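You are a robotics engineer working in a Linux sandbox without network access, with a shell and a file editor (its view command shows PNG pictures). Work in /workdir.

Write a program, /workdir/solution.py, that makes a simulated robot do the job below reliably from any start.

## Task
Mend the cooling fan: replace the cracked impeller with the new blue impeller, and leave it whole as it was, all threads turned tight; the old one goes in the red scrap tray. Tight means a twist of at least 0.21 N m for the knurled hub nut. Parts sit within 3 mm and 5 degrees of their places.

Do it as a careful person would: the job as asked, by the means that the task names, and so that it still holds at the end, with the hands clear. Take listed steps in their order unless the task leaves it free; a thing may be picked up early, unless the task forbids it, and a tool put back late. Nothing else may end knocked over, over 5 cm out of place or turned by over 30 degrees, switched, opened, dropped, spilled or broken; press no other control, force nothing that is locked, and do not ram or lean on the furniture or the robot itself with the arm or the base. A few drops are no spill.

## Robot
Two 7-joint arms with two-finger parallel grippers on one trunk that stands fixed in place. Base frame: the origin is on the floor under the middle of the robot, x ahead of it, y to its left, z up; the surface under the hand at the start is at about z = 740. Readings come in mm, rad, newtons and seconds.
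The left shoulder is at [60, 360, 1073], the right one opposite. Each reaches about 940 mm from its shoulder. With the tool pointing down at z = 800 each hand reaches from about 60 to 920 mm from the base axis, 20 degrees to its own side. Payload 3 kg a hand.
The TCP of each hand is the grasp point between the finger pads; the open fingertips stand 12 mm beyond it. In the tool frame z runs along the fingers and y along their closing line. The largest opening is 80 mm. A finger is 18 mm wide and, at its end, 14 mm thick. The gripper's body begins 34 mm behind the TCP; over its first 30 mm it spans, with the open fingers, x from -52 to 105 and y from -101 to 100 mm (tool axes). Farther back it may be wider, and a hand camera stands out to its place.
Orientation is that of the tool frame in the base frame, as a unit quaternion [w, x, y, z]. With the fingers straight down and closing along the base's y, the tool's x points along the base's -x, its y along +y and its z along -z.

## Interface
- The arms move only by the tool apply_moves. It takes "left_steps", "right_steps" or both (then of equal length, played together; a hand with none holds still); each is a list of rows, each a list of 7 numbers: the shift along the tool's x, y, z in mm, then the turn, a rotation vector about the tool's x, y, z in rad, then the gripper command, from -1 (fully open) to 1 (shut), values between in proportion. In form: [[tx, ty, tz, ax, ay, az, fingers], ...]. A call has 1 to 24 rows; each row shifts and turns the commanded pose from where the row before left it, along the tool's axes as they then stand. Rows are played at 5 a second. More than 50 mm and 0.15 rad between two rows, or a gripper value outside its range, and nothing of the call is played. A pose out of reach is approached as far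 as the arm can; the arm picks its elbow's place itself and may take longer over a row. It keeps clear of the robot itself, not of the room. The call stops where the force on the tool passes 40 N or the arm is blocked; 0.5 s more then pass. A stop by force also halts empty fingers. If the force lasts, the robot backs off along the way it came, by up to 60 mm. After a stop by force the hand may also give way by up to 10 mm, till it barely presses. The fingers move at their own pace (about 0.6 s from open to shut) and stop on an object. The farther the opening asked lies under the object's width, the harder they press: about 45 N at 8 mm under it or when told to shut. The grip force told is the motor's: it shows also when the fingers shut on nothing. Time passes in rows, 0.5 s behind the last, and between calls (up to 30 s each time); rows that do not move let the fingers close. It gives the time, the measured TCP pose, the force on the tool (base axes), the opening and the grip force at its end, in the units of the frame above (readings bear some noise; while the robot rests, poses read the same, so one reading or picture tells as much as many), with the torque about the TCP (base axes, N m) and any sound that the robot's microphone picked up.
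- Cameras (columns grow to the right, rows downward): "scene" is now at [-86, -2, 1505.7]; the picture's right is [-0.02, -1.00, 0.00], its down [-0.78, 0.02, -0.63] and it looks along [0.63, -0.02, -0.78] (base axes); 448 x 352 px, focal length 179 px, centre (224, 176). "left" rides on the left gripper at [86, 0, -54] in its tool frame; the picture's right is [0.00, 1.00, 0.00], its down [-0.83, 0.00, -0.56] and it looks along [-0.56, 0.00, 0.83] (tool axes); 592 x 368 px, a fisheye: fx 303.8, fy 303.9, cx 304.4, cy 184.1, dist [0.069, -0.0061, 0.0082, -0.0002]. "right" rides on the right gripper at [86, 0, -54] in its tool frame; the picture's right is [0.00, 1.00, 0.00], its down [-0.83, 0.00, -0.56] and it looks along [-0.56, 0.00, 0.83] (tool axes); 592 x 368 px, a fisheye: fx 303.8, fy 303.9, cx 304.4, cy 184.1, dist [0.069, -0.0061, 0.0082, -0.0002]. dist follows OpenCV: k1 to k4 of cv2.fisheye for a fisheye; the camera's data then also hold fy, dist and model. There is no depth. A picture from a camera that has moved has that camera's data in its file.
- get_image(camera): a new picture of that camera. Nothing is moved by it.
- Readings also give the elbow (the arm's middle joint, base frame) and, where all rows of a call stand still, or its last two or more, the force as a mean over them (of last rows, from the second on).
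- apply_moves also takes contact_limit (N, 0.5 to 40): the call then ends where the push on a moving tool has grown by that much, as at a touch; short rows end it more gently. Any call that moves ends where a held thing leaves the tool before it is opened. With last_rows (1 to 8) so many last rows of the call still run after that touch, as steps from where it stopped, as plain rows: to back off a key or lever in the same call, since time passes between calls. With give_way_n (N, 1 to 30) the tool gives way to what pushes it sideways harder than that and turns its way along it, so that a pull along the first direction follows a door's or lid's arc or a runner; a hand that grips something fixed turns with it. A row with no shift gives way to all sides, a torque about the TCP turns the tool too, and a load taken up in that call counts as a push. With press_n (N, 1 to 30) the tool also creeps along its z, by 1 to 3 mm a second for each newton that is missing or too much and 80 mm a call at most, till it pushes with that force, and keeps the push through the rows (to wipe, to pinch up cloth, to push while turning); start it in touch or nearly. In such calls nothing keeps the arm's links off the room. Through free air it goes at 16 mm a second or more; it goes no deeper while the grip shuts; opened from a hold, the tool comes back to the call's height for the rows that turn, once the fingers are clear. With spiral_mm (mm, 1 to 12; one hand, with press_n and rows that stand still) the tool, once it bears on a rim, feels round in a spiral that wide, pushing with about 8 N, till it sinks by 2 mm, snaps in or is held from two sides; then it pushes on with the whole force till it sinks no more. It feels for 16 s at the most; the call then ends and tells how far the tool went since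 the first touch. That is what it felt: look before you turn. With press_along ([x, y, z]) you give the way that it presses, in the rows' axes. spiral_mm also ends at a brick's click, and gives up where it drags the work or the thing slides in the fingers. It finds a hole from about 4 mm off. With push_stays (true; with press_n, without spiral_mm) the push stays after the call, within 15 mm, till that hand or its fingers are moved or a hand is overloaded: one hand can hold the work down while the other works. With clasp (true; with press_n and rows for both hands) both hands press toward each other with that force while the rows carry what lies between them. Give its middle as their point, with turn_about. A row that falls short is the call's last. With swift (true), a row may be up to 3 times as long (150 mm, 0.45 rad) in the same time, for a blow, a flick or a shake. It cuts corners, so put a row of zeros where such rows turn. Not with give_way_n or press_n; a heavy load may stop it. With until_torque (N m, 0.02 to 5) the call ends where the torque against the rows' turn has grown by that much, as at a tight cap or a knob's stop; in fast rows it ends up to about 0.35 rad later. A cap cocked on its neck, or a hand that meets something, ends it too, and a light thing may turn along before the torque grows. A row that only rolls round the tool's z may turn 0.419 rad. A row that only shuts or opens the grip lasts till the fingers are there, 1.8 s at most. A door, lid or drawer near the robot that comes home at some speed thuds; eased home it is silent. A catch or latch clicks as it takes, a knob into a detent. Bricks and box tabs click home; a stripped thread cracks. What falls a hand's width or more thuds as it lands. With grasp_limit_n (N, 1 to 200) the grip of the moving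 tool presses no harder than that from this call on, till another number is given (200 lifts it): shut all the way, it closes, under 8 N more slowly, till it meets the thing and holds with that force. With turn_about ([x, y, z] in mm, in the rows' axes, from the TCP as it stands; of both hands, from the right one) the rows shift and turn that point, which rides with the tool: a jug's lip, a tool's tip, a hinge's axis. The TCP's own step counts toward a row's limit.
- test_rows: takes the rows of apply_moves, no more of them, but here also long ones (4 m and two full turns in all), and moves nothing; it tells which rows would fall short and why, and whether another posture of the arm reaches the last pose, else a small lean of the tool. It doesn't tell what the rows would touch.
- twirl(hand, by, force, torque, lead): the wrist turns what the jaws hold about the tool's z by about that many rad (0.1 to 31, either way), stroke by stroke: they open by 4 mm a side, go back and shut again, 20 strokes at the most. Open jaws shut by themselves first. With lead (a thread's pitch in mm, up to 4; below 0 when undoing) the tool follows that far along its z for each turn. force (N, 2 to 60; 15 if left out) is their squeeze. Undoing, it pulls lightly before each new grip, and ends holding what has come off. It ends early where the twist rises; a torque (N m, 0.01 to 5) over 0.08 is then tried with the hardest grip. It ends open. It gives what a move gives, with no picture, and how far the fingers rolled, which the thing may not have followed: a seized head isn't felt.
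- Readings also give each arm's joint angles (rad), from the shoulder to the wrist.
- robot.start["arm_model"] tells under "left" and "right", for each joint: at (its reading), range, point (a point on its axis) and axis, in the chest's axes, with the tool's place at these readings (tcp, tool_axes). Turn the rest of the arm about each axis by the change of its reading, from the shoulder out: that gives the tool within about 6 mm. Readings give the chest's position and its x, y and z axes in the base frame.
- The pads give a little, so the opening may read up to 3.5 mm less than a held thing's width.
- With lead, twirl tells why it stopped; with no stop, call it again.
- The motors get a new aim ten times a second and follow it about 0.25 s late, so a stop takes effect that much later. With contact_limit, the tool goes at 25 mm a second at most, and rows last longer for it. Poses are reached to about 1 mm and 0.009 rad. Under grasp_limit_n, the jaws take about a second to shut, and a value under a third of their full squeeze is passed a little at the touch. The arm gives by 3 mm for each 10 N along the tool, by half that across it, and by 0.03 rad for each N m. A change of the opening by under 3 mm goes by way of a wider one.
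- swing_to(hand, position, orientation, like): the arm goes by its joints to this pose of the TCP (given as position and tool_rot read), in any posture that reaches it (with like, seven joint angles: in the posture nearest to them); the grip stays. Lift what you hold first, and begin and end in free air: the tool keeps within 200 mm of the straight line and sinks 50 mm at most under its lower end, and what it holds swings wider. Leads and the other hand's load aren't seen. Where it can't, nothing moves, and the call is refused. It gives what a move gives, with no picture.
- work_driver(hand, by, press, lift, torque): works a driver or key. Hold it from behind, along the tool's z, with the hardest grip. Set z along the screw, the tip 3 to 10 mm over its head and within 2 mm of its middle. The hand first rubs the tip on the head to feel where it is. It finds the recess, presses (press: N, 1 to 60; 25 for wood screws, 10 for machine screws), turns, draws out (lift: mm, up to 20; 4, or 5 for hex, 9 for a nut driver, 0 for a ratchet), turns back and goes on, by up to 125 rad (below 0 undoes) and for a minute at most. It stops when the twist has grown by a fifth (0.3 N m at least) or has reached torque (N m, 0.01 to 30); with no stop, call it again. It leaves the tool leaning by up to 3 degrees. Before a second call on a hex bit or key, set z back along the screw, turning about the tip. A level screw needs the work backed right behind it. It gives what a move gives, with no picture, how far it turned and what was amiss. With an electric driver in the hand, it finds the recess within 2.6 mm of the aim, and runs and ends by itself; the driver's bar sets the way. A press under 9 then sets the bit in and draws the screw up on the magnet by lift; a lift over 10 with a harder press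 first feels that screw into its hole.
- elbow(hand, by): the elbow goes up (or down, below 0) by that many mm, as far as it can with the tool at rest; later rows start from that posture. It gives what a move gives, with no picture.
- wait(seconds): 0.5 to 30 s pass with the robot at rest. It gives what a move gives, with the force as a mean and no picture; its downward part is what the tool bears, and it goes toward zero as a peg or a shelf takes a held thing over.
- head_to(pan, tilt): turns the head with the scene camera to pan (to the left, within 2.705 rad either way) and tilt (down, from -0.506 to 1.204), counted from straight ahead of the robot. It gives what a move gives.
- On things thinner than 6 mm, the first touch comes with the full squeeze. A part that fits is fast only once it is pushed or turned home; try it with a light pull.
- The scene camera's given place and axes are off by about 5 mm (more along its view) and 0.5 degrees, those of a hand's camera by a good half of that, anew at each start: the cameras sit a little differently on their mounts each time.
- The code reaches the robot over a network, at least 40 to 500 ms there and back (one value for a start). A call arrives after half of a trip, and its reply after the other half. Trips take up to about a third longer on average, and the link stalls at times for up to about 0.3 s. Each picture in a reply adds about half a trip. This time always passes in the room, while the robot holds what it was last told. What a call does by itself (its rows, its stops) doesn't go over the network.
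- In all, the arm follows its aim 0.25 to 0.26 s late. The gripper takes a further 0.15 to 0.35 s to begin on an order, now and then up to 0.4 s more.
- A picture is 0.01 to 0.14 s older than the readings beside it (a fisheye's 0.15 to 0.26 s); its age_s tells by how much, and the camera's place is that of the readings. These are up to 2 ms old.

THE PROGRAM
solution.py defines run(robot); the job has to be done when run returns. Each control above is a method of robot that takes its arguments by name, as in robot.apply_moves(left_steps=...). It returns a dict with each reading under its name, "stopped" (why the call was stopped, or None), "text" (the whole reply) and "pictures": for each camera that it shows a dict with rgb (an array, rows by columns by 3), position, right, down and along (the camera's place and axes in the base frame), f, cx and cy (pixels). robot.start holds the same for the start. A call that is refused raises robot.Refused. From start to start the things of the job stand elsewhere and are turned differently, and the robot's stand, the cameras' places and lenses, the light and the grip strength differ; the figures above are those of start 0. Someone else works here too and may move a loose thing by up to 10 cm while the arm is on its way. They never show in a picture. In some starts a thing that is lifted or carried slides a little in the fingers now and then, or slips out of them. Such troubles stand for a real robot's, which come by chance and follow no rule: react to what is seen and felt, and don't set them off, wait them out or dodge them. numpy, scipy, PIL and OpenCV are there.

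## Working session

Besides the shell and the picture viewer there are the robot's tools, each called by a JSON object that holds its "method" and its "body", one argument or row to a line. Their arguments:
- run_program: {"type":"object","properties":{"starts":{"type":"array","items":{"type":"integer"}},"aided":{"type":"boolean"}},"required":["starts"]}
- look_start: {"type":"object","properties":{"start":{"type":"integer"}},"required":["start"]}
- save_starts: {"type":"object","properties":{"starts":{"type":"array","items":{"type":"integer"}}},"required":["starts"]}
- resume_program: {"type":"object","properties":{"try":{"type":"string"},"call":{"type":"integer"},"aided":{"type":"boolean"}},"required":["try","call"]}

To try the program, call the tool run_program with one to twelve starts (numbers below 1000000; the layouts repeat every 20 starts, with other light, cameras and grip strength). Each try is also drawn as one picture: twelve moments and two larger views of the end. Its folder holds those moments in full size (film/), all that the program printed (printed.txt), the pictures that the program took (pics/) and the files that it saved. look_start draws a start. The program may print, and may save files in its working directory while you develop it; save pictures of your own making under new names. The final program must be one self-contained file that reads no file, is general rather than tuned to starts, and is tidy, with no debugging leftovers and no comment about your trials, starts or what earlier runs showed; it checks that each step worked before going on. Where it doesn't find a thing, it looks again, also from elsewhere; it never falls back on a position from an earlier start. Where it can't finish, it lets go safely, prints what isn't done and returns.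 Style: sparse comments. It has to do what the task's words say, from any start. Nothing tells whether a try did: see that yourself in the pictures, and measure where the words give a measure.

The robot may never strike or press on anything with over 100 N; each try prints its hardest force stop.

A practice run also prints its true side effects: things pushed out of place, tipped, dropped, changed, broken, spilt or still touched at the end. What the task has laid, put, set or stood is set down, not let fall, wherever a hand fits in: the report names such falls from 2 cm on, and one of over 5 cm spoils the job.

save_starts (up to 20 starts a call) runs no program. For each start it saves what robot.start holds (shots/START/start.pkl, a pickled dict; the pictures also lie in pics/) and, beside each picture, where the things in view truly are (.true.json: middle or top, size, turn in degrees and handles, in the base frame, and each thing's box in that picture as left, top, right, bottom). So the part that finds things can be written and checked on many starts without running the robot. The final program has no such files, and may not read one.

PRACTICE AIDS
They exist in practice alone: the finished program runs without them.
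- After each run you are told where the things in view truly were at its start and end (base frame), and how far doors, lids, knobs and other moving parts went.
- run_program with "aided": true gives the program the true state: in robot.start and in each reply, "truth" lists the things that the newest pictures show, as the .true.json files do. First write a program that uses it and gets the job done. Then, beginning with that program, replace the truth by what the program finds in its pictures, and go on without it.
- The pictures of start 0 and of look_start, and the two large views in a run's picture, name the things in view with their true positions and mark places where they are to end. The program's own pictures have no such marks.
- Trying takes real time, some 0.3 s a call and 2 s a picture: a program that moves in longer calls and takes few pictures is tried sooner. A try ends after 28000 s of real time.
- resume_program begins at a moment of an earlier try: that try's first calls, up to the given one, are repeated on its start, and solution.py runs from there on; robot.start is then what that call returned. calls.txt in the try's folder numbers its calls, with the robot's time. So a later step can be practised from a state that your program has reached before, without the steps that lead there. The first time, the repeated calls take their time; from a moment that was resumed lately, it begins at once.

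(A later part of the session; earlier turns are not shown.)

{"method": "run_program", "body": {
  "starts": [1,2,3,4,5,6,8,9,10,15,16,18],
  "aided": true
}}

```text
start 1: the program ran to its end; ended at 832 s after 499 calls; force stops 0; side effects: none; picture: runs/041_start1/film.png
truly, at the start (base frame, mm): fan housing middle [540.0, 53.0, 770.0], turned -112.0 degrees; blue impeller middle [723.0, 278.0, 756.0], turned 86.0 degrees; knurled hub nut middle [540.0, 53.0, 795.0], turned -112.0 degrees; finger guard middle [540.0, 53.0, 808.0], turned -112.0 degrees; cracked impeller middle [540.0, 52.0, 772.0], turned -112.0 degrees; red scrap tray top [670.0, -254.0, 744.0], turned -91.0 degrees; red scrap tray middle [670.0, -254.0, 754.0], turned -91.0 degrees; leaflet middle [887.0, -74.0, 873.0], turned -90.0 degrees
truly, at the end (base frame, mm): fan housing middle [538.0, 60.0, 770.0], turned -111.0 degrees; blue impeller middle [538.0, 61.0, 772.0], turned 104.0 degrees; knurled hub nut middle [628.0, -299.0, 762.0], turned -150.0 degrees; finger guard middle [350.0, 175.0, 758.0], turned -81.0 degrees; cracked impeller middle [668.0, -255.0, 760.0], turned -112.0 degrees; red scrap tray top [670.0, -254.0, 744.0], turned -91.0 degrees; red scrap tray middle [670.0, -254.0, 754.0], turned -91.0 degrees
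[280] While trying to undo the hub nut: the nut slipped out of the left hand
[350] While trying to undo the hub nut: the nut isn't to be found
[425] While trying to undo the hub nut: the nut isn't to be found
[503] While trying to undo the hub nut: the nut isn't to be found
[705] While trying to screw the hub nut tight: the right hand can't get to [ 860. -208.  817.]
[731] While trying to screw the hub nut tight: the right hand can't get to [ 904. -210.  817.]
[755] While trying to screw the hub nut tight: the right hand can't get to [ 903. -210.  817.]
[779] While trying to screw the hub nut tight: the right hand can't get to [ 901. -210.  817.]
[801] While trying to screw the hub nut tight: the right hand can't get to [ 902. -210.  817.]
[825] While trying to screw the hub nut tight: the right hand can't get to [ 903. -209.  817.]
[825] Not done: screw the hub nut tight, clip the guard on

start 2: the program ran to its end; ended at 500 s after 367 calls; force stops 0; side effects: none; picture: runs/041_start2/film.png
truly, at the start (base frame, mm): fan housing middle [640.0, 127.0, 770.0], turned -87.0 degrees; blue impeller middle [597.0, 376.0, 756.0], turned -12.0 degrees; knurled hub nut middle [640.0, 127.0, 795.0], turned -87.0 degrees; finger guard middle [640.0, 127.0, 808.0], turned -87.0 degrees; cracked impeller middle [640.0, 127.0, 772.0], turned -87.0 degrees; red scrap tray top [644.0, -137.0, 744.0], turned -115.0 degrees; red scrap tray middle [644.0, -137.0, 754.0], turned -115.0 degrees; leaflet middle [923.0, 128.0, 873.0], turned -90.0 degrees
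truly, at the end (base frame, mm): fan housing middle [640.0, 129.0, 770.0], turned -87.0 degrees; blue impeller middle [597.0, 376.0, 756.0], turned -12.0 degrees; knurled hub nut middle [598.0, 128.0, 779.0], turned 83.0 degrees; finger guard middle [436.0, 220.0, 758.0], turned -44.0 degrees; cracked impeller middle [640.0, 128.0, 772.0], turned -91.0 degrees; red scrap tray top [644.0, -137.0, 744.0], turned -115.0 degrees; red scrap tray middle [644.0, -137.0, 754.0], turned -115.0 degrees
[264] While trying to undo the hub nut: the nut slipped out of the left hand
[337] While trying to undo the hub nut: the nut isn't to be found
[379] While trying to undo the hub nut: the left hand can't get to [ 872. -391.  817.]
[410] While trying to undo the hub nut: the right hand can't get to [ 875. -411.  817.]
[438] While trying to undo the hub nut: the fingers missed the nut
[493] While trying to undo the hub nut: the nut isn't to be found
[493] Not done: undo the hub nut, put the cracked impeller in the tray, put the blue impeller on the shaft, screw the hub nut tight, clip the guard on

start 3: the program ran to its end; ended at 556 s after 297 calls; force stops 0; side effects: none; picture: runs/041_start3/film.png
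truly, at the start (base frame, mm): fan housing middle [615.0, -60.0, 770.0], turned -78.0 degrees; blue impeller middle [659.0, 188.0, 756.0], turned 98.0 degrees; knurled hub nut middle [615.0, -60.0, 795.0], turned -78.0 degrees; finger guard middle [615.0, -60.0, 808.0], turned -78.0 degrees; cracked impeller middle [615.0, -60.0, 772.0], turned -78.0 degrees; red scrap tray top [609.0, -312.0, 744.0], turned -103.0 degrees; red scrap tray middle [609.0, -312.0, 754.0], turned -103.0 degrees; leaflet middle [909.0, 58.0, 873.0], turned -91.0 degrees
truly, at the end (base frame, mm): fan housing middle [610.0, -61.0, 770.0], turned -77.0 degrees; blue impeller middle [659.0, 188.0, 756.0], turned 98.0 degrees; knurled hub nut middle [566.0, -66.0, 775.0], turned 138.0 degrees; finger guard middle [411.0, 45.0, 758.0], turned -113.0 degrees; cracked impeller middle [610.0, -61.0, 772.0], turned -79.0 degrees; red scrap tray top [609.0, -312.0, 744.0], turned -103.0 degrees; red scrap tray middle [609.0, -312.0, 754.0], turned -103.0 degrees
[140] While trying to take the guard off: the guard slipped out of the right hand
[371] While trying to undo the hub nut: the nut slipped out of the right hand
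[428] While trying to undo the hub nut: the nut isn't under the hand
[454] While trying to undo the hub nut: the nut isn't under the hand
[486] While trying to undo the hub nut: the nut isn't under the hand
[514] While trying to undo the hub nut: the nut isn't under the hand
[546] While trying to undo the hub nut: the nut isn't under the hand
[546] Not done: undo the hub nut, put the cracked impeller in the tray, put the blue impeller on the shaft, screw the hub nut tight, clip the guard on

start 4: the program ran to its end; ended at 794 s after 464 calls; force stops 0; side effects: none; picture: runs/041_start4/film.png
truly, at the start (base frame, mm): fan housing middle [685.0, -63.0, 770.0], turned -88.0 degrees; blue impeller middle [558.0, 190.0, 756.0], turned 23.0 degrees; knurled hub nut middle [685.0, -63.0, 795.0], turned -88.0 degrees; finger guard middle [685.0, -63.0, 808.0], turned -88.0 degrees; cracked impeller middle [685.0, -63.0, 772.0], turned -88.0 degrees; red scrap tray top [611.0, -308.0, 744.0], turned -89.0 degrees; red scrap tray middle [611.0, -308.0, 754.0], turned -89.0 degrees; leaflet middle [961.0, 44.0, 873.0], turned -87.0 degrees
truly, at the end (base frame, mm): fan housing middle [682.0, -66.0, 770.0], turned -89.0 degrees; blue impeller middle [682.0, -66.0, 772.0], turned -18.0 degrees; knurled hub nut middle [682.0, -66.0, 795.0], turned -81.0 degrees; finger guard middle [682.0, -66.0, 808.0], turned -91.0 degrees; cracked impeller middle [610.0, -308.0, 760.0], turned -86.0 degrees; red scrap tray top [611.0, -308.0, 744.0], turned -89.0 degrees; red scrap tray middle [611.0, -308.0, 754.0], turned -89.0 degrees
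[386] While trying to put the blue impeller on the shaft: the blue impeller slipped out of the right hand
[794] The fan is mended.

start 5: the program ran to its end; ended at 1608 s after 1025 calls; force stops 0; side effects: none; picture: runs/041_start5/film.png
truly, at the start (base frame, mm): fan housing middle [660.0, 49.0, 770.0], turned -103.0 degrees; blue impeller middle [691.0, 275.0, 756.0], turned -95.0 degrees; knurled hub nut middle [660.0, 49.0, 795.0], turned -103.0 degrees; finger guard middle [660.0, 49.0, 808.0], turned -103.0 degrees; cracked impeller middle [660.0, 49.0, 772.0], turned -103.0 degrees; red scrap tray top [631.0, -271.0, 744.0], turned -111.0 degrees; red scrap tray middle [631.0, -271.0, 754.0], turned -111.0 degrees; leaflet middle [908.0, -5.0, 873.0], turned -92.0 degrees
truly, at the end (base frame, mm): fan housing middle [645.0, 26.0, 770.0], turned -106.0 degrees; blue impeller middle [645.0, 26.0, 772.0], turned 172.0 degrees; knurled hub nut middle [437.0, -35.0, 747.0], turned 11.0 degrees; finger guard middle [473.0, 202.0, 758.0], turned -72.0 degrees; cracked impeller middle [629.0, -272.0, 760.0], turned -102.0 degrees; red scrap tray top [631.0, -271.0, 744.0], turned -111.0 degrees; red scrap tray middle [631.0, -271.0, 754.0], turned -111.0 degrees
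[128] While trying to take the guard off: the guard slipped out of the left hand
[314] While trying to undo the hub nut: the nut slipped out of the left hand
[576] While trying to screw the hub nut tight: the nut doesn't take the thread
[775] While trying to screw the hub nut tight: the nut doesn't take the thread
[987] While trying to screw the hub nut tight: the nut doesn't take the thread
[1185] While trying to screw the hub nut tight: the nut doesn't take the thread
[1388] While trying to screw the hub nut tight: the nut doesn't take the thread
[1588] While trying to screw the hub nut tight: the nut doesn't take the thread
[1588] Not done: screw the hub nut tight, clip the guard on

start 6: the program ran to its end; ended at 1282 s after 850 calls; force stops 3, the hardest at 40 N; side effects: none; picture: runs/041_start6/film.png
truly, at the start (base frame, mm): fan housing middle [613.0, 59.0, 770.0], turned -89.0 degrees; blue impeller middle [677.0, 285.0, 756.0], turned 143.0 degrees; knurled hub nut middle [613.0, 59.0, 795.0], turned -89.0 degrees; finger guard middle [613.0, 59.0, 808.0], turned -89.0 degrees; cracked impeller middle [613.0, 59.0, 772.0], turned -89.0 degrees; red scrap tray top [618.0, -231.0, 744.0], turned -68.0 degrees; red scrap tray middle [618.0, -231.0, 754.0], turned -68.0 degrees
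truly, at the end (base frame, mm): fan housing middle [602.0, 53.0, 770.0], turned -94.0 degrees; blue impeller middle [603.0, 53.0, 772.0], turned -27.0 degrees; knurled hub nut middle [390.0, -36.0, 754.0], turned -2.0 degrees; finger guard middle [410.0, 160.0, 758.0], turned -55.0 degrees; cracked impeller middle [617.0, -232.0, 760.0], turned -90.0 degrees; red scrap tray top [618.0, -231.0, 744.0], turned -68.0 degrees; red scrap tray middle [618.0, -231.0, 754.0], turned -68.0 degrees
[349] While trying to put the blue impeller on the shaft: the blue impeller slipped out of the left hand
[470] While trying to screw the hub nut tight: the nut slipped out of the left hand
[671] While trying to screw the hub nut tight: the nut doesn't take the thread
[857] While trying to screw the hub nut tight: the nut doesn't take the thread
[1035] While trying to screw the hub nut tight: the nut doesn't take the thread
[1229] While trying to screw the hub nut tight: the nut doesn't take the thread
[1275] While trying to screw the hub nut tight: the nut slipped out of the left hand
[1275] Not done: screw the hub nut tight, clip the guard on

start 8: the program ran to its end; ended at 1115 s after 762 calls; force stops 5, the hardest at 40 N; side effects: none; picture: runs/041_start8/film.png
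truly, at the start (base frame, mm): fan housing middle [499.0, 31.0, 770.0], turned -56.0 degrees; blue impeller middle [561.0, 265.0, 756.0], turned 178.0 degrees; knurled hub nut middle [499.0, 31.0, 795.0], turned -56.0 degrees; finger guard middle [499.0, 31.0, 808.0], turned -56.0 degrees; cracked impeller middle [499.0, 31.0, 772.0], turned -56.0 degrees; red scrap tray top [556.0, -217.0, 744.0], turned -102.0 degrees; red scrap tray middle [556.0, -217.0, 754.0], turned -102.0 degrees; leaflet middle [824.0, 77.0, 873.0], turned -88.0 degrees
truly, at the end (base frame, mm): fan housing middle [483.0, 37.0, 770.0], turned -56.0 degrees; blue impeller middle [483.0, 38.0, 772.0], turned 78.0 degrees; knurled hub nut middle [349.0, -145.0, 747.0], turned -87.0 degrees; finger guard middle [359.0, 205.0, 758.0], turned -20.0 degrees; cracked impeller middle [554.0, -216.0, 760.0], turned -56.0 degrees; red scrap tray top [556.0, -217.0, 744.0], turned -102.0 degrees; red scrap tray middle [556.0, -217.0, 754.0], turned -102.0 degrees
[371] While trying to screw the hub nut tight: the nut slipped out of the right hand
[538] While trying to screw the hub nut tight: the nut doesn't take the thread
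[692] While trying to screw the hub nut tight: the nut doesn't take the thread
[730] While trying to screw the hub nut tight: the nut isn't under the hand
[922] While trying to screw the hub nut tight: the nut doesn't take the thread
[1096] While trying to screw the hub nut tight: the nut doesn't take the thread
[1096] Not done: screw the hub nut tight, clip the guard on

start 9: the program ran to its end; ended at 721 s after 488 calls; force stops 0; side effects: none; picture: runs/041_start9/film.png
truly, at the start (base frame, mm): fan housing middle [654.0, 33.0, 770.0], turned -109.0 degrees; blue impeller middle [582.0, 276.0, 756.0], turned -39.0 degrees; knurled hub nut middle [654.0, 33.0, 795.0], turned -109.0 degrees; finger guard middle [654.0, 33.0, 808.0], turned -109.0 degrees; cracked impeller middle [654.0, 33.0, 772.0], turned -109.0 degrees; red scrap tray top [547.0, -220.0, 744.0], turned -115.0 degrees; red scrap tray middle [547.0, -220.0, 754.0], turned -115.0 degrees
truly, at the end (base frame, mm): fan housing middle [651.0, 34.0, 770.0], turned -111.0 degrees; blue impeller middle [651.0, 34.0, 772.0], turned -111.0 degrees; knurled hub nut middle [651.0, 34.0, 795.0], turned -98.0 degrees; finger guard middle [651.0, 34.0, 808.0], turned -111.0 degrees; cracked impeller middle [547.0, -220.0, 760.0], turned -109.0 degrees; red scrap tray top [547.0, -220.0, 744.0], turned -115.0 degrees; red scrap tray middle [547.0, -220.0, 754.0], turned -115.0 degrees
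[319] While trying to put the blue impeller on the shaft: the blue impeller slipped out of the left hand
[399] While trying to screw the hub nut tight: the nut slipped out of the left hand
[616] While trying to clip the guard on: the guard slipped out of the left hand
[721] The fan is mended.

start 10: the program ran to its end; ended at 823 s after 511 calls; force stops 0; side effects: none; picture: runs/041_start10/film.png
truly, at the start (base frame, mm): fan housing middle [628.0, 72.0, 770.0], turned -119.0 degrees; blue impeller middle [566.0, 321.0, 756.0], turned 129.0 degrees; knurled hub nut middle [628.0, 72.0, 795.0], turned -119.0 degrees; finger guard middle [628.0, 72.0, 808.0], turned -119.0 degrees; cracked impeller middle [628.0, 72.0, 772.0], turned -119.0 degrees; red scrap tray top [553.0, -215.0, 744.0], turned -52.0 degrees; red scrap tray middle [553.0, -215.0, 754.0], turned -52.0 degrees
truly, at the end (base frame, mm): fan housing middle [622.0, 74.0, 770.0], turned -121.0 degrees; blue impeller middle [622.0, 75.0, 772.0], turned 167.0 degrees; knurled hub nut middle [622.0, 74.0, 795.0], turned -173.0 degrees; finger guard middle [622.0, 74.0, 808.0], turned -121.0 degrees; cracked impeller middle [552.0, -215.0, 760.0], turned -119.0 degrees; red scrap tray top [553.0, -215.0, 744.0], turned -52.0 degrees; red scrap tray middle [553.0, -215.0, 754.0], turned -52.0 degrees
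[130] While trying to take the guard off: the guard slipped out of the left hand
[351] While trying to undo the hub nut: the nut slipped out of the left hand
[682] While trying to clip the guard on: the guard slipped out of the left hand
[763] While trying to clip the guard on: the guard isn't under the hand
[823] The fan is mended.

start 15: the program ran to its end; ended at 675 s after 411 calls; force stops 0; side effects: none; picture: runs/041_start15/film.png
truly, at the start (base frame, mm): fan housing middle [560.0, 54.0, 770.0], turned -81.0 degrees; blue impeller middle [632.0, 276.0, 756.0], turned -96.0 degrees; knurled hub nut middle [560.0, 54.0, 795.0], turned -81.0 degrees; finger guard middle [560.0, 54.0, 808.0], turned -81.0 degrees; cracked impeller middle [560.0, 53.0, 772.0], turned -81.0 degrees; red scrap tray top [679.0, -244.0, 744.0], turned -95.0 degrees; red scrap tray middle [679.0, -244.0, 754.0], turned -95.0 degrees
truly, at the end (base frame, mm): fan housing middle [560.0, 55.0, 770.0], turned -80.0 degrees; blue impeller middle [560.0, 55.0, 772.0], turned -85.0 degrees; knurled hub nut middle [497.0, 47.0, 775.0], turned 117.0 degrees; finger guard middle [435.0, 289.0, 758.0], turned -27.0 degrees; cracked impeller middle [678.0, -244.0, 760.0], turned -80.0 degrees; red scrap tray top [679.0, -244.0, 744.0], turned -95.0 degrees; red scrap tray middle [679.0, -244.0, 754.0], turned -95.0 degrees
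[374] While trying to put the blue impeller on the shaft: the blue impeller slipped out of the left hand
[497] While trying to screw the hub nut tight: the nut slipped out of the left hand
[542] While trying to screw the hub nut tight: the fingers missed the nut
[599] While trying to screw the hub nut tight: the right hand can't get to [ 901. -493.  817.]
[623] While trying to screw the hub nut tight: the right hand can't get to [ 901. -493.  817.]
[645] While trying to screw the hub nut tight: the right hand can't get to [ 903. -493.  817.]
[668] While trying to screw the hub nut tight: the right hand can't get to [ 905. -493.  817.]
[668] Not done: screw the hub nut tight, clip the guard on

start 16: the program ran to its end; ended at 1813 s after 954 calls; force stops 0; side effects: none; picture: runs/041_start16/film.png
truly, at the start (base frame, mm): fan housing middle [599.0, 13.0, 770.0], turned -46.0 degrees; blue impeller middle [612.0, 286.0, 756.0], turned 90.0 degrees; knurled hub nut middle [599.0, 13.0, 795.0], turned -46.0 degrees; finger guard middle [599.0, 13.0, 808.0], turned -46.0 degrees; cracked impeller middle [599.0, 12.0, 772.0], turned -46.0 degrees; red scrap tray top [621.0, -250.0, 744.0], turned -56.0 degrees; red scrap tray middle [621.0, -250.0, 754.0], turned -56.0 degrees; leaflet middle [907.0, 35.0, 873.0], turned -90.0 degrees
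truly, at the end (base frame, mm): 
[437] While trying to put the blue impeller on the shaft: the blue impeller slipped out of the left hand
[574] While trying to screw the hub nut tight: the nut slipped out of the left hand
[861] While trying to screw the hub nut tight: the nut doesn't take the thread
[1070] While trying to screw the hub nut tight: the nut doesn't take the thread
[1305] While trying to screw the hub nut tight: the nut doesn't take the thread
[1553] While trying to screw the hub nut tight: the nut doesn't take the thread
[1782] While trying to screw the hub nut tight: the nut doesn't take the thread
[1782] Not done: screw the hub nut tight, clip the guard on

start 18: the program ran to its end; ended at 674 s after 426 calls; force stops 0; side effects: none; picture: runs/041_start18/film.png
truly, at the start (base frame, mm): fan housing middle [622.0, -94.0, 770.0], turned -73.0 degrees; blue impeller middle [563.0, 145.0, 756.0], turned 75.0 degrees; knurled hub nut middle [622.0, -94.0, 795.0], turned -73.0 degrees; finger guard middle [622.0, -94.0, 808.0], turned -73.0 degrees; cracked impeller middle [622.0, -94.0, 772.0], turned -73.0 degrees; red scrap tray top [625.0, -392.0, 744.0], turned -62.0 degrees; red scrap tray middle [625.0, -392.0, 754.0], turned -62.0 degrees; leaflet middle [926.0, -46.0, 873.0], turned -91.0 degrees
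truly, at the end (base frame, mm): fan housing middle [617.0, -95.0, 770.0], turned -71.0 degrees; blue impeller middle [563.0, 145.0, 756.0], turned 75.0 degrees; finger guard middle [395.0, -104.0, 758.0], turned -132.0 degrees; cracked impeller middle [617.0, -95.0, 772.0], turned -76.0 degrees; red scrap tray top [625.0, -392.0, 744.0], turned -62.0 degrees; red scrap tray middle [625.0, -392.0, 754.0], turned -62.0 degrees
[126] While trying to take the guard off: the guard slipped out of the right hand
[324] While trying to undo the hub nut: the nut slipped out of the right hand
[399] While trying to undo the hub nut: the nut isn't to be found
[465] While trying to undo the hub nut: the nut isn't to be found
[534] While trying to undo the hub nut: the nut isn't to be found
[601] While trying to undo the hub nut: the nut isn't to be found
[668] While trying to undo the hub nut: the nut isn't to be found
[668] Not done: undo the hub nut, put the cracked impeller in the tray, put the blue impeller on the shaft, screw the hub nut tight, clip the guard on
```

```bash
cd /workdir; for d in runs/02[5-9]_* runs/03[0-9]_*; do n=$(cat $d/printed.txt | grep -i "slipped" | sed 's/.*: the \(.*\) slipped.*/\1/' | tr '\n' ','); [ -n "$n" ] && echo "$d $n"; done; echo; for s in 1 2 3 5 6 8 9 10 15 16 18; do echo "== $s"; grep -A4 "INJECT ('nut" runs/041_start$s/log.txt | grep "INJECT\|MISHAP" | sed 's/new \[[^;]*;//; s/guard \[[^;]*;//; s/old \[[^;]*;//; s/tray.*//' | cut -c1-160; grep -c "nut slipped" runs/041_start$s/log.txt; done
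```

```text
runs/027_start14 blue impeller,
runs/027_start5 cracked impeller,
runs/028_start27 guard,
runs/028_start35 guard,
runs/028_start38 guard,
runs/039_start20 cracked impeller,cracked impeller,cracked impeller,guard,guard,
runs/039_start29 guard,

== 1
INJECT ('nut', 30.427721024438846)
[280] MISHAP 31: housing [537, 59, 770] -110 t0;  nut [498, 15, 774] -146 t45;   
1
== 2
INJECT ('nut', 64.53986277111655)
[264] MISHAP 32: housing [640, 129, 770] -87 t0;  nut [598, 128, 779] 83 t73;   
1
== 3
INJECT ('nut', 42.46807538446996)
[371] MISHAP 39: housing [610, -61, 770] -77 t0;  nut [566, -66, 775] 138 t122;   
1
== 5
1
== 6
2
== 8
INJECT ('nut', 13.87225131149496)
INJECT ('nut', 98.573133817718)
[371] MISHAP 49: housing [492, 32, 770] -54 t0;  nut [382, -167, 747] -84 t180;   
1
== 9
INJECT ('nut', 88.68373321119385)
[399] MISHAP 56: housing [653, 34, 770] -109 t0;  nut [578, 6, 802] -133 t0;   
1
== 10
INJECT ('nut', 122.68486651113315)
[351] MISHAP 38: housing [628, 73, 770] -119 t0;  nut [520, 161, 747] 111 t0;   
1
== 15
INJECT ('nut', 108.27852850705354)
[497] MISHAP 58: housing [560, 55, 770] -80 t0;  nut [497, 47, 775] 117 t87;   
1
== 16
INJECT ('nut', 41.55983498158567)
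[574] MISHAP 59: housing [600, 16, 770] -46 t0;  nut [544, -6, 789] 11 t142;   
1
== 18
INJECT ('nut', 20.04165135157068)
[324] MISHAP 39: housing [617, -95, 770] -71 t0;  nut [563, -99, 753] 90 t56;   
1
```

```bash
cd /workdir && for s in 5 6 8 16; do echo "== $s"; grep "MISHAP" runs/041_start$s/log.txt | grep -o "MISHAP [0-9]*\|nut \[[^;]*" | paste - - | head -12 | tr '\n' ' '; echo; grep "nut touch" runs/041_start$s/log.txt | head -4; done
```

```text
== 5
MISHAP 19	nut [660, 50, 795] -102 t0 MISHAP 35	nut [594, -93, 747] -83 t180 MISHAP 67	nut [659, 46, 834] 74 t154 MISHAP 86	nut [662, 44, 836] 170 t180 MISHAP 107	nut [659, 43, 834] -11 t177 MISHAP 127	nut [656, 38, 834] 169 t177 MISHAP 146	nut [651, 33, 834] -13 t177 MISHAP 167	nut [648, 31, 833] 38 t179 
[480]   nut touch 785.38
[508]   nut touch 785.1
[558]   nut touch 797.04
[638]   nut touch 785.45
== 6
MISHAP 45	nut [406, -30, 747] 96 t0 MISHAP 64	nut [419, 9, 747] -10 t180 MISHAP 87	nut [601, 57, 833] 168 t177 MISHAP 104	nut [602, 58, 834] -13 t180 MISHAP 122	nut [600, 54, 833] 168 t180 MISHAP 144	nut [602, 52, 833] -13 t178 MISHAP 150	nut [390, -36, 754] -2 t90 
[566]   nut touch 784.64
[600]   nut touch 795.38
[638]   nut touch 784.73
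[735]   nut touch 784.37
== 8
MISHAP 49	nut [382, -167, 747] -84 t180 MISHAP 69	nut [496, 33, 835] -129 t176 MISHAP 88	nut [496, 36, 833] 59 t180 MISHAP 94	nut [384, -222, 747] 110 t180 MISHAP 115	nut [486, 35, 833] -111 t180 MISHAP 134	nut [483, 37, 834] -130 t177 
[429]   nut touch 794.51
[475]   nut touch 795.65
[518]   nut touch 795.63
[593]   nut touch 784.42
== 16
MISHAP 43	nut [404, -95, 747] 152 t0 MISHAP 59	nut [544, -6, 789] 11 t142 MISHAP 83	nut [600, 12, 833] 125 t180 MISHAP 100	nut [592, 14, 833] -59 t180 MISHAP 119	nut [593, 11, 833] 116 t180 MISHAP 139	nut [593, 10, 834] -72 t180 MISHAP 158	nut [596, 10, 834] 103 t179 
[698]   nut touch 784.64
[752]   nut touch 785.12
[825]   nut touch 784.81
[941]   nut touch 784.75
```

```bash
cd /workdir && cat mk.sh && wc -l src/*.py && ./mk.sh final && wc -l solution.py && grep -n "dbg\|inject" solution.py | head
```

```text
#!/bin/bash
cd /workdir/src
if [ "$1" = final ]; then cat head.py vision.py parts.py arm.py job.py | grep -v '#dbg$' > ../solution.py
else cat head.py vision.py parts.py arm.py job.py dev.py $1 > ../solution.py; fi
python -m py_compile ../solution.py && wc -l ../solution.py
  146 src/aided.py
  157 src/arm.py
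   57 src/dev.py
    2 src/gauge.py
   73 src/head.py
   38 src/inject.py
  517 src/job.py
  132 src/motion.py
  132 src/motion_old.py
   99 src/parts.py
  143 src/vision.py
   16 src/x1.py
   21 src/x2.py
   10 src/x3.py
   36 src/x4.py
   28 src/x5.py
   29 src/x6.py
 1636 total
961 ../solution.py
961 solution.py
```

```bash
cd /workdir && cat src/head.py src/vision.py
```

```text
import contextlib

import cv2
import numpy as np
from scipy.ndimage import gaussian_filter1d
from scipy.optimize import least_squares
from scipy.spatial.transform import Rotation

UP = np.array([0.0, 0.0, 1.0])
REACH = 775.0
ELBOW_UP = [-0.1, -0.25, -0.15, 2.65, 0.0, 0.7, -0.2]

# Heights of the parts' undersides.
TABLE = 740.0
TRAY_FLOOR = TABLE + 4
IMPELLER_SEAT = TABLE + 16
NUT_SEAT = TABLE + 48
GUARD_SEAT = TABLE + 49
SHAFT_TIP = TABLE + 59
CARRY = TABLE + 82


class Trouble(Exception):
    pass


def turn(*vector):
    return Rotation.from_rotvec(vector).as_matrix()


def pointing_down(yaw, pitch=0.0):
    return turn(0, 0, yaw) @ turn(0, pitch, 0) @ np.diag([-1.0, 1.0, -1.0])


def wrap(angle, period=2 * np.pi):
    return (angle + period / 2) % period - period / 2


def heading(angle):
    return np.array([np.cos(angle), np.sin(angle)])


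def at(xy, z):
    return np.array([xy[0], xy[1], z], float)


def apart(one, other):
    return np.linalg.norm(np.asarray(one)[..., :2] - np.asarray(other)[..., :2], axis=-1)


def lattice(step, *spans):
    steps = [np.arange(-(span // step), span // step + 1) * float(step) for span in spans]
    return np.stack(np.meshgrid(*steps), -1).reshape(-1, 3)


# A pose is x, y, z of the middle of a part's underside, its lean about x and y, and its spin.
def level(xy, z, spin=0.0):
    return np.r_[at(xy, z), 0, 0, spin]


def attitude(pose):
    return turn(pose[3], pose[4], 0) @ turn(0, 0, pose[5])


def placed(pose, points):
    return points @ attitude(pose).T + pose[:3]


def pose_of(place, axes):
    lean = np.cross(UP, axes[:, 2])
    lean *= np.arccos(np.clip(axes[2, 2], -1, 1)) / (np.linalg.norm(lean) + 1e-9)
    spun = turn(*-lean) @ axes
    return np.r_[place, lean[:2], np.arctan2(spun[1, 0], spun[0, 0])]


class View:
    """A picture with its camera. mount is the camera's shift from the given origin and its turn, in its own axes."""

    def __init__(self, picture, origin, mount):
        self.lens, self.origin, self.mount = picture, origin, mount
        self.axes = np.array([picture[key] for key in ("right", "down", "along")]).T
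        self.rgb = np.asarray(picture["rgb"], np.float32)

    def eye(self):
        return self.origin + self.axes @ self.mount[:3]

    def project(self, points):
        x, y, z = np.moveaxis((points - self.eye()) @ (self.axes @ turn(*self.mount[3:])), -1, 0)
        lens = self.lens
        if lens.get("model") == "fisheye":
            off_axis = np.hypot(x, y) + 1e-9
            angle = np.arctan2(off_axis, z)
            scale = angle * np.polyval([*lens["dist"][::-1], 1], np.minimum(angle, 1.4) ** 2) / off_axis
        else:
            scale = 1 / np.maximum(z, 1e-3)
        return np.stack([lens["cx"] + lens["f"] * x * scale, lens["cy"] + lens.get("fy", lens["f"]) * y * scale], -1)

    def sample(self, pixels):
        return cv2.remap(self.rgb, pixels.astype(np.float32), None, cv2.INTER_LINEAR, borderMode=cv2.BORDER_REPLICATE)

    def shows(self, pixels, margin=2):
        return ((pixels > margin) & (pixels < np.array(self.rgb.shape[1::-1]) - 1 - margin)).all(-1)


class Line:
    """A curve on a part. Its tint is stronger to its left, seen from above, or on it for a wire.

    behind lists the discs (radius, height) that may hide it."""

    def __init__(self, curve, count, tint, copies=1, wire=False, behind=()):
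        def points(share):
            radius, angle, height = np.broadcast_arrays(*curve(np.tile(share, copies)))
            angle = angle + np.repeat(np.arange(copies), count) * 2 * np.pi / copies
            return np.stack([radius * np.cos(angle), radius * np.sin(angle), height], -1)
        share = (np.arange(count) + 0.5) / count
        self.points, self.ahead = points(share), points(share + 0.002)
        self.tint, self.copies, self.wire, self.behind = np.array(tint), copies, wire, behind


def ring(radius, height, tint, count=90, **options):
    return Line(lambda share: (radius, 2 * np.pi * share, height), count, tint, **options)


def trace(view, line, pose, reach):
    """Looks across a line for its edge: its points in sight, the pixels found, their normals and contrast."""
    points = line.points
    pixels = view.project(placed(pose, points))
    along = view.project(placed(pose, line.ahead)) - pixels
    along /= np.linalg.norm(along, axis=1, keepdims=True) + 1e-9
    keep = view.shows(pixels, 5)
    eye = (view.eye() - pose[:3]) @ attitude(pose)
    for radius, height in line.behind:
        crossing = eye + (points - eye) * ((height - eye[2]) / (points[:, 2:] - eye[2]))
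        keep &= np.hypot(*crossing[:, :2].T) > radius
    points, pixels, along = points[keep], pixels[keep], along[keep]
    normals = along[:, ::-1] * [-1, 1]
    if not len(points):
        return points, pixels, normals, np.zeros(0)
    steps = np.arange(-reach - 6, reach + 6.1, 0.5)
    across = pixels[:, None] + steps[:, None] * normals[:, None]
    profile = sum(view.sample(across + side * along[:, None]) for side in (-1.2, 0, 1.2)) @ line.tint / 3
    if line.wire:
        response = gaussian_filter1d(profile, 2, axis=1) - gaussian_filter1d(profile, 6, axis=1)
    else:
        response = -6 * gaussian_filter1d(profile, 2, axis=1, order=1)
    best = 12 + np.argmax((response * np.exp(-0.5 * (steps / reach / 1.2) ** 2))[:, 12:-12], axis=1)
    rows = np.arange(len(best))
    best += np.argmax(response[rows[:, None], best[:, None] + [-1, 0, 1]], axis=1) - 1
    before, peak, after = (response[rows, best + k] for k in (-1, 0, 1))
    offset = steps[best] + 0.25 * (before - after) / np.minimum(before - 2 * peak + after, -1e-6)
    contrast = np.where((peak >= before) & (peak >= after), peak, 0)
    return points, pixels + offset[:, None] * normals, normals, contrast


def edges(view, shape, pose, reach):
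    """The clear edges near a shape's lines, and how many were looked for."""
    found, tried = [], 0
    for line in shape:
        *columns, contrast = trace(view, line, pose, reach)
        clear = contrast > max(0.4 * np.percentile([0, *contrast], 75), 2.5)
        found.append([column[clear] for column in columns])
        tried += len(contrast)
    return [np.concatenate(column) for column in zip(*found)], tried


def fit(views, shape, pose, slack, reaches, calibrate=False):
    """Lays a shape onto its edges; tells its pose and the share of its lines that was found.

    slack tells how far each number of the pose may be off. calibrate also mends the views' common mount."""
    mount = views[0].mount
    guess = np.r_[pose, mount]
    slack = np.r_[slack, np.repeat([3.0, 0.006], 3) * calibrate]
    free = slack > 0

    def misses(change):
        state = guess.copy()
        state[free] += change * slack[free]
        pose[:], mount[:] = state[:6], state[6:]
        return np.concatenate([((view.project(placed(pose, points)) - pixels) * normals).sum(1)
                               for view, (points, pixels, normals) in zip(views, found)])

    def cost(change):
        miss = misses(change) / max(reach / 6, 0.4)
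        return np.r_[0.3 * np.sign(miss) * np.sqrt(np.log1p(miss ** 2)), change]

    pose, change = np.array(pose, float), np.zeros(free.sum())
    for reach in reaches:
        found, tried = zip(*(edges(view, shape, pose, reach) for view in views))
        change = least_squares(cost, change, x_scale="jac", max_nfev=12).x
        miss = misses(change)
    near = max(1.2, 200 / np.linalg.norm(pose[:3] - views[0].eye()))
    return pose, (abs(miss) < near).sum() / max(sum(tried), 40)


def search(view, shape, pose, shifts, spins, gap, count=1):
    """The shifts and spins of a pose at which the picture changes most across the shape's lines, each with its score."""
    scores = np.zeros((len(spins), len(shifts)))
    for score, spin in zip(scores, spins):
        trial = pose + level((0, 0), 0, spin)
        for line in shape:
            points = placed(trial, line.points[::2])
            left = np.cross(attitude(trial)[:, 2], placed(trial, line.ahead[::2]) - points)
            left *= gap / np.linalg.norm(left, axis=1, keepdims=True)
            sides = [view.project(shifts[:, None] + points + side * left) for side in (1 - line.wire, -1)]
            step = (view.sample(sides[0]) - view.sample(sides[1])) @ line.tint
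            score += (np.tanh(step / 25) * view.shows(sides[0]) * view.shows(sides[1])).sum(1)
    found = []
    while len(found) < count and scores.max() > -np.inf:
        spin, shift = np.unravel_index(scores.argmax(), scores.shape)
        found.append((pose + np.r_[shifts[shift], 0, 0, spins[spin]], scores.max()))
        scores[:, np.linalg.norm(shifts - shifts[shift], axis=1) < 14] = -np.inf
    return found


def best_match(*arguments):
    return search(*arguments)[0][0]
```

```bash
cd /workdir && cat src/parts.py src/arm.py
```

```text
LIGHT, DARK = (0.33, 0.33, 0.33), (-0.33, -0.33, -0.33)
GREY, BLUE, BEIGE, BRASS, RED = (0.5, -1, 0.5), (-0.5, -0.5, 1), (0.8, 1, -0.9), (1, 0, -1), (1, -1, 0)


class Part:
    """width is where the fingers hold it, grip the height of the tool's point over its underside then.

    It is fast while it is fixed to the fan, and stray from being gripped until it is set down."""

    def __init__(self, name, outline, details, radius, height, copies=0, width=None, grip=None):
        self.name, self.outline, self.shape = name, outline, outline + details
        self.radius, self.height, self.width, self.grip = radius, height, width, grip
        self.period = 2 * np.pi / copies if copies else 0.0
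        self.spins = np.arange(-12, 12) * self.period / 24 if copies else np.zeros(1)
        self.pose, self.fast, self.stray = None, False, False

    @property
    def xy(self):
        return self.pose[:2].copy()

    @property
    def z(self):
        return self.pose[2]

    @property
    def lean(self):
        return np.hypot(*self.pose[3:5])

    def locate(self, view, span, depth=0, enough=0.5):
        """Looks for the part within span of its last place; with depth, it may also lie a little higher, lower or aslant."""
        shifts = lattice(4, span, span, 0)
        starts = [pose for rise in np.arange(-(depth // 8), depth // 8 + 1) * 8.0
                  for pose, _ in search(view, self.outline, self.pose + level((0, 0), rise), shifts, self.spins[::6], 4, 2)]
        return self.settle(view, [self.pose] + starts, np.array([8, 0.1, 0.1]) * (depth > 0), enough)

    def hunt(self, view, span):
        """Looks for the part at any height and slant."""
        shifts, found = lattice(6 if self.period else 3, span, span, 0), []
        for slant, count in ((0, 1), (0.25, 6), (0.5, 12), (0.75, 12))[:4 if self.period else 1]:
            for lean in slant * heading(np.arange(count) * 2 * np.pi / count).T:
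                for z in np.arange(TABLE + 0.8 * self.radius * np.sin(slant), SHAFT_TIP + 15, 18):
                    found += search(view, self.outline, np.r_[self.xy, z, lean, 0], shifts, self.spins[::6], 4, 2)
        starts = [pose for pose, _ in sorted(found, key=lambda match: -match[1])[:12]]
        return self.settle(view, [self.pose] + starts, np.array([15, 0.25, 0.25]), 0.5)

    def settle(self, view, starts, give, enough):
        """Takes the best fit from these first guesses, if enough of the part is seen."""
        slack, best = [10, 10, *give, 0.2 * (self.period > 0)], None
        for pose in starts:
            pose = best_match(view, self.shape, pose, lattice(2, 2, 2, 4 * give.any()), self.spins[::2], 2.5)
            pose = fit([view], self.shape, pose, slack, (10, 5))[0]
            pose = best_match(view, [line for line in self.shape if line.copies > 1], pose, np.zeros((1, 3)), self.spins, 2.5)
            pose, share = fit([view], self.shape, pose, slack, (8, 4, 3))
            seen(self, view, pose, share, give[0])  #dbg
            if share > enough and pose[2] > TABLE - 10:
                best, enough = pose, share
                if share > 0.75:
                    break
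        if best is None:
            return False
        if self.period:
            best[5] = self.pose[5] + wrap(best[5] - self.pose[5], self.period)
        self.pose = best
        return True


def make_housing():
    outline = [ring(85.9, 54, DARK, behind=[(85.9, 2.7)])]
    return Part("housing", outline, [ring(85.9, 2.7, DARK, behind=[(85.9, 54)])], 86, 59)


def make_guard():
    knob = [(19, 37), (19, 28)]
    wires = [ring(radius, height, LIGHT, wire=True, behind=knob)
             for radius, height in ((28, 19.6), (37.5, 19.4), (47, 19.2), (56.5, 18.9), (66, 16.2), (75.5, 12.05))]
    spokes = Line(lambda s: (26 + 50 * s, 0, 20.4 + 2.7 * s - 9.7 * s ** 3), 16, (0.8, -0.7, 0.5), 6, True, knob)
    rim = ring(90.5, 9.1, GREY, behind=[(90.5, 0), (86, -46)])
    return Part("guard", [rim], wires + [spokes], 91, 37, 6, width=35, grip=36)


def make_impeller(name, tint):
    def edge(count, curve):
        return Line(curve, count, tint, 5, behind=[(26, 32)])
    blades = [edge(14, lambda s: (68.5, np.radians(-14.7 + 57.5 * s), 5 + 15.3 * s)),
              edge(7, lambda s: (38.5 + 30 * s, np.radians(-22.3 + 7.6 * s), 2.6 + 2.4 * s)),
              edge(7, lambda s: (68.5 - 30 * s, np.radians(42.8 - 9 * s - 2.5 * s * s), 20.3 - 3.5 * s))]
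    return Part(name, blades[:1], blades[1:] + [ring(4.7, 32, DARK, 16)], 69, 32, 5, width=51, grip=33.5)


def make_nut():
    outline = [ring(13.42, 14, BRASS, 48), ring(4.26, 14, (-1, 0, 0.3), 20)]
    return Part("nut", outline, [], 14, 14, width=26.6, grip=14.5)


def make_tray():
    side = Line(lambda s: (np.hypot(90, 150 * s - 75), np.arctan2(150 * s - 75, 90), 27), 20, RED, 4)
    return Part("tray", [side], [], 127, 28, 4)


class Arm:
    def __init__(self, robot, name):
        self.robot, self.name = robot, name
        self.side = 1 if name == "left" else -1
        self.home = at((450, 460 * self.side), 960)
        self.fingers = -1.0
        self.load = None
        self.read(robot.start)
        picture = robot.start["pictures"][name]
        self.mount = np.r_[[picture[key] @ (picture["position"] - self.place) for key in ("right", "down", "along")], 0, 0, 0]
        self.calibrated = False

    def read(self, reply):
        self.reply = reply  #dbg
        w, x, y, z = reply[self.name + "_tool_rot"]
        self.axes = Rotation.from_quat([x, y, z, w]).as_matrix()
        self.place = np.array(reply[self.name + "_position"], float)
        self.width = reply[self.name + "_grip_width"]
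        self.force = np.array(reply.get(self.name + "_mean force", reply[self.name + "_wrist_force"]))
        self.twist = reply[self.name + "_ft_torque"][2]
        self.joints = np.array(reply[self.name + "_joint angles"])
        # The last joint tells which whole turn the yaw is on.
        rough = self.bearing(self.place) + self.side * self.joints[6]
        self.yaw = rough + wrap(np.arctan2(-self.axes[0, 1], self.axes[1, 1]) - rough)
        self.pitch = np.arcsin(np.clip(self.axes[2, 0], -1, 1))

    def bearing(self, point):
        return np.arctan2(point[1] - 360 * self.side, point[0] - 60)

    def stretch(self, points):
        return apart(points, (60, 360 * self.side))

    def near(self, xy):
        """The nearest place over which the hand can point down."""
        shoulder = np.array([60, 360 * self.side])
        return shoulder + (xy - shoulder) * np.clip(self.stretch(xy), 300, REACH + 15) / self.stretch(xy)

    def mid_yaw(self, point):
        """The middle of the wrist's range over a point; it turns 2.5 rad either way from there."""
        return self.bearing(point) - self.side * np.pi / 4

    def play(self, steps, **options):
        """Plays rows of six numbers; tells whether they were cut short."""
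        self.heard = ""
        for first in range(0, len(steps), 24):
            rows = [[float(value) for value in step] + [self.fingers] for step in steps[first:first + 24]]
            before = self.place
            reply = self.robot.apply_moves(**{self.name + "_steps": rows}, **options)
            self.read(reply)
            note(self, options)  #dbg
            self.heard += " ".join(line for line in reply["text"].split("\n") if line.startswith("heard"))
            if self.load:
                self.load.pose = pose_of(self.place + self.axes @ self.offset, self.axes @ self.seating)
            if self.load and (self.width < self.load.width - 8 or "left the tool" in reply["text"]):
                part, self.load = self.load, None
                part.pose[:2] += (before - self.place)[:2] * min(0.5, 70 / (apart(before, self.place) + 1))
                raise Trouble("the %s slipped out of the %s hand" % (part.name, self.name))
            if reply["stopped"] or "out of reach" in reply["text"]:
                return True
        return False

    def go(self, goal, yaw=None, pitch=0.0, step=40.0, **options):
        yaw = self.yaw if yaw is None else yaw
        shift = goal - self.place
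        askew = Rotation.from_matrix(pointing_down(self.yaw, self.pitch).T @ self.axes).as_rotvec()
        swing = np.hypot(yaw - self.yaw, pitch - self.pitch) + np.linalg.norm(askew)
        count = int(max(np.linalg.norm(shift) / step, swing / 0.13)) + 1
        steps, axes = [], self.axes
        for share in np.arange(1, count + 1) / count:
            after = pointing_down(self.yaw + (yaw - self.yaw) * share, self.pitch + (pitch - self.pitch) * share)
            after = after @ turn(*askew * (1 - share))
            steps.append([*(axes.T @ shift / count), *Rotation.from_matrix(axes.T @ after).as_rotvec()])
            axes = after
        return self.play(steps, **options)

    def reach(self, goal, yaw=None, pitch=0.0, within=8.0):
        """A move through free air, repeated until it is as exact as asked."""
        yaw = self.yaw if yaw is None else yaw
        for _ in range(5):
            self.go(goal, yaw, pitch)
            if apart(self.place, goal) < within and abs(self.place[2] - goal[2]) < within + 0.7:
                return
        if np.linalg.norm(self.place - goal) > 8:
            raise Trouble("the %s hand can't get to %s" % (self.name, goal.round()))

    def shift(self, vector, step=10.0, **options):
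        count = int(np.linalg.norm(vector) / step) + 1
        return self.play([[*(self.axes.T @ vector / count), 0, 0, 0]] * count, **options)

    def lower(self, by, limit=3.0, step=2.0):
        """Tells whether it touched something on the way."""
        return self.shift(-by * UP, step, contact_limit=limit)

    def rise(self, z, step=25.0):
        if z > self.place[2] + 1:
            self.shift((z - self.place[2]) * UP, step)

    def rolls(self, yaw, step=0.4):
        count = int(abs(yaw - self.yaw) / step) + 1
        return [[0, 0, 0, 0, 0, (self.yaw - yaw) / count]] * count

    def rest(self, rows=1, **options):
        return self.play([[0] * 6] * rows, **options)

    def open(self, width):
        self.load = None
        self.fingers = 1 - width / 40
        self.rest()

    def shut(self):
        self.fingers = 1.0
        self.rest(grasp_limit_n=200)

    def retire(self):
        if np.linalg.norm(self.place - self.home) > 20:
            self.rise(860)
            self.go(self.home, 0.0)
            dbg("  home", self.name, self.joints - ELBOW_UP)  #dbg
        if np.abs(self.joints - ELBOW_UP).max() > 0.7:
            self.read(self.robot.swing_to(hand=self.name, position=self.home.tolist(), orientation=[0, 0, 1, 0], like=ELBOW_UP))
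            note(self, {})  #dbg

    def look(self):
        self.rest()
        reply = self.robot.get_image(camera=self.name)
        record(self, reply, self.name)  #dbg
        return View(reply["pictures"][self.name], self.place, self.mount)

    def hold(self, part):
        """Notes how the part sits in the fingers."""
        self.load, part.stray = part, True
        self.offset, self.seating = self.axes.T @ (part.pose[:3] - self.place), self.axes.T @ attitude(part.pose)

    def carry(self, xy, z, yaw=None, within=8.0):
        """Brings the held part upright to a place."""
        yaw = self.yaw if yaw is None else yaw
        pitch = np.arctan2(self.seating[0, 2], -self.seating[2, 2])
        pitch = np.clip(pitch, -0.35, 0.6) * (abs(pitch) > 0.04)
        self.reach(at(xy, z) - pointing_down(yaw, pitch) @ self.offset, yaw, pitch, within)

    def fits(self, width):
        return abs(self.width - width) < 3

    def held_fast(self):
        """A light pull, which grows until the thing in the fingers comes along or clearly holds."""
        start = self.place[2]
        for _ in range(14):
            self.play([[0, 0, -1, 0, 0, 0], [0] * 6, [0] * 6])
            dbg("  pull", self.place[2] - start, self.force)  #dbg
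            if self.force[2] < -4:
                break
            if self.place[2] > start + 2.5:
                return False
        self.shift(-1.5 * UP)
        return True
```

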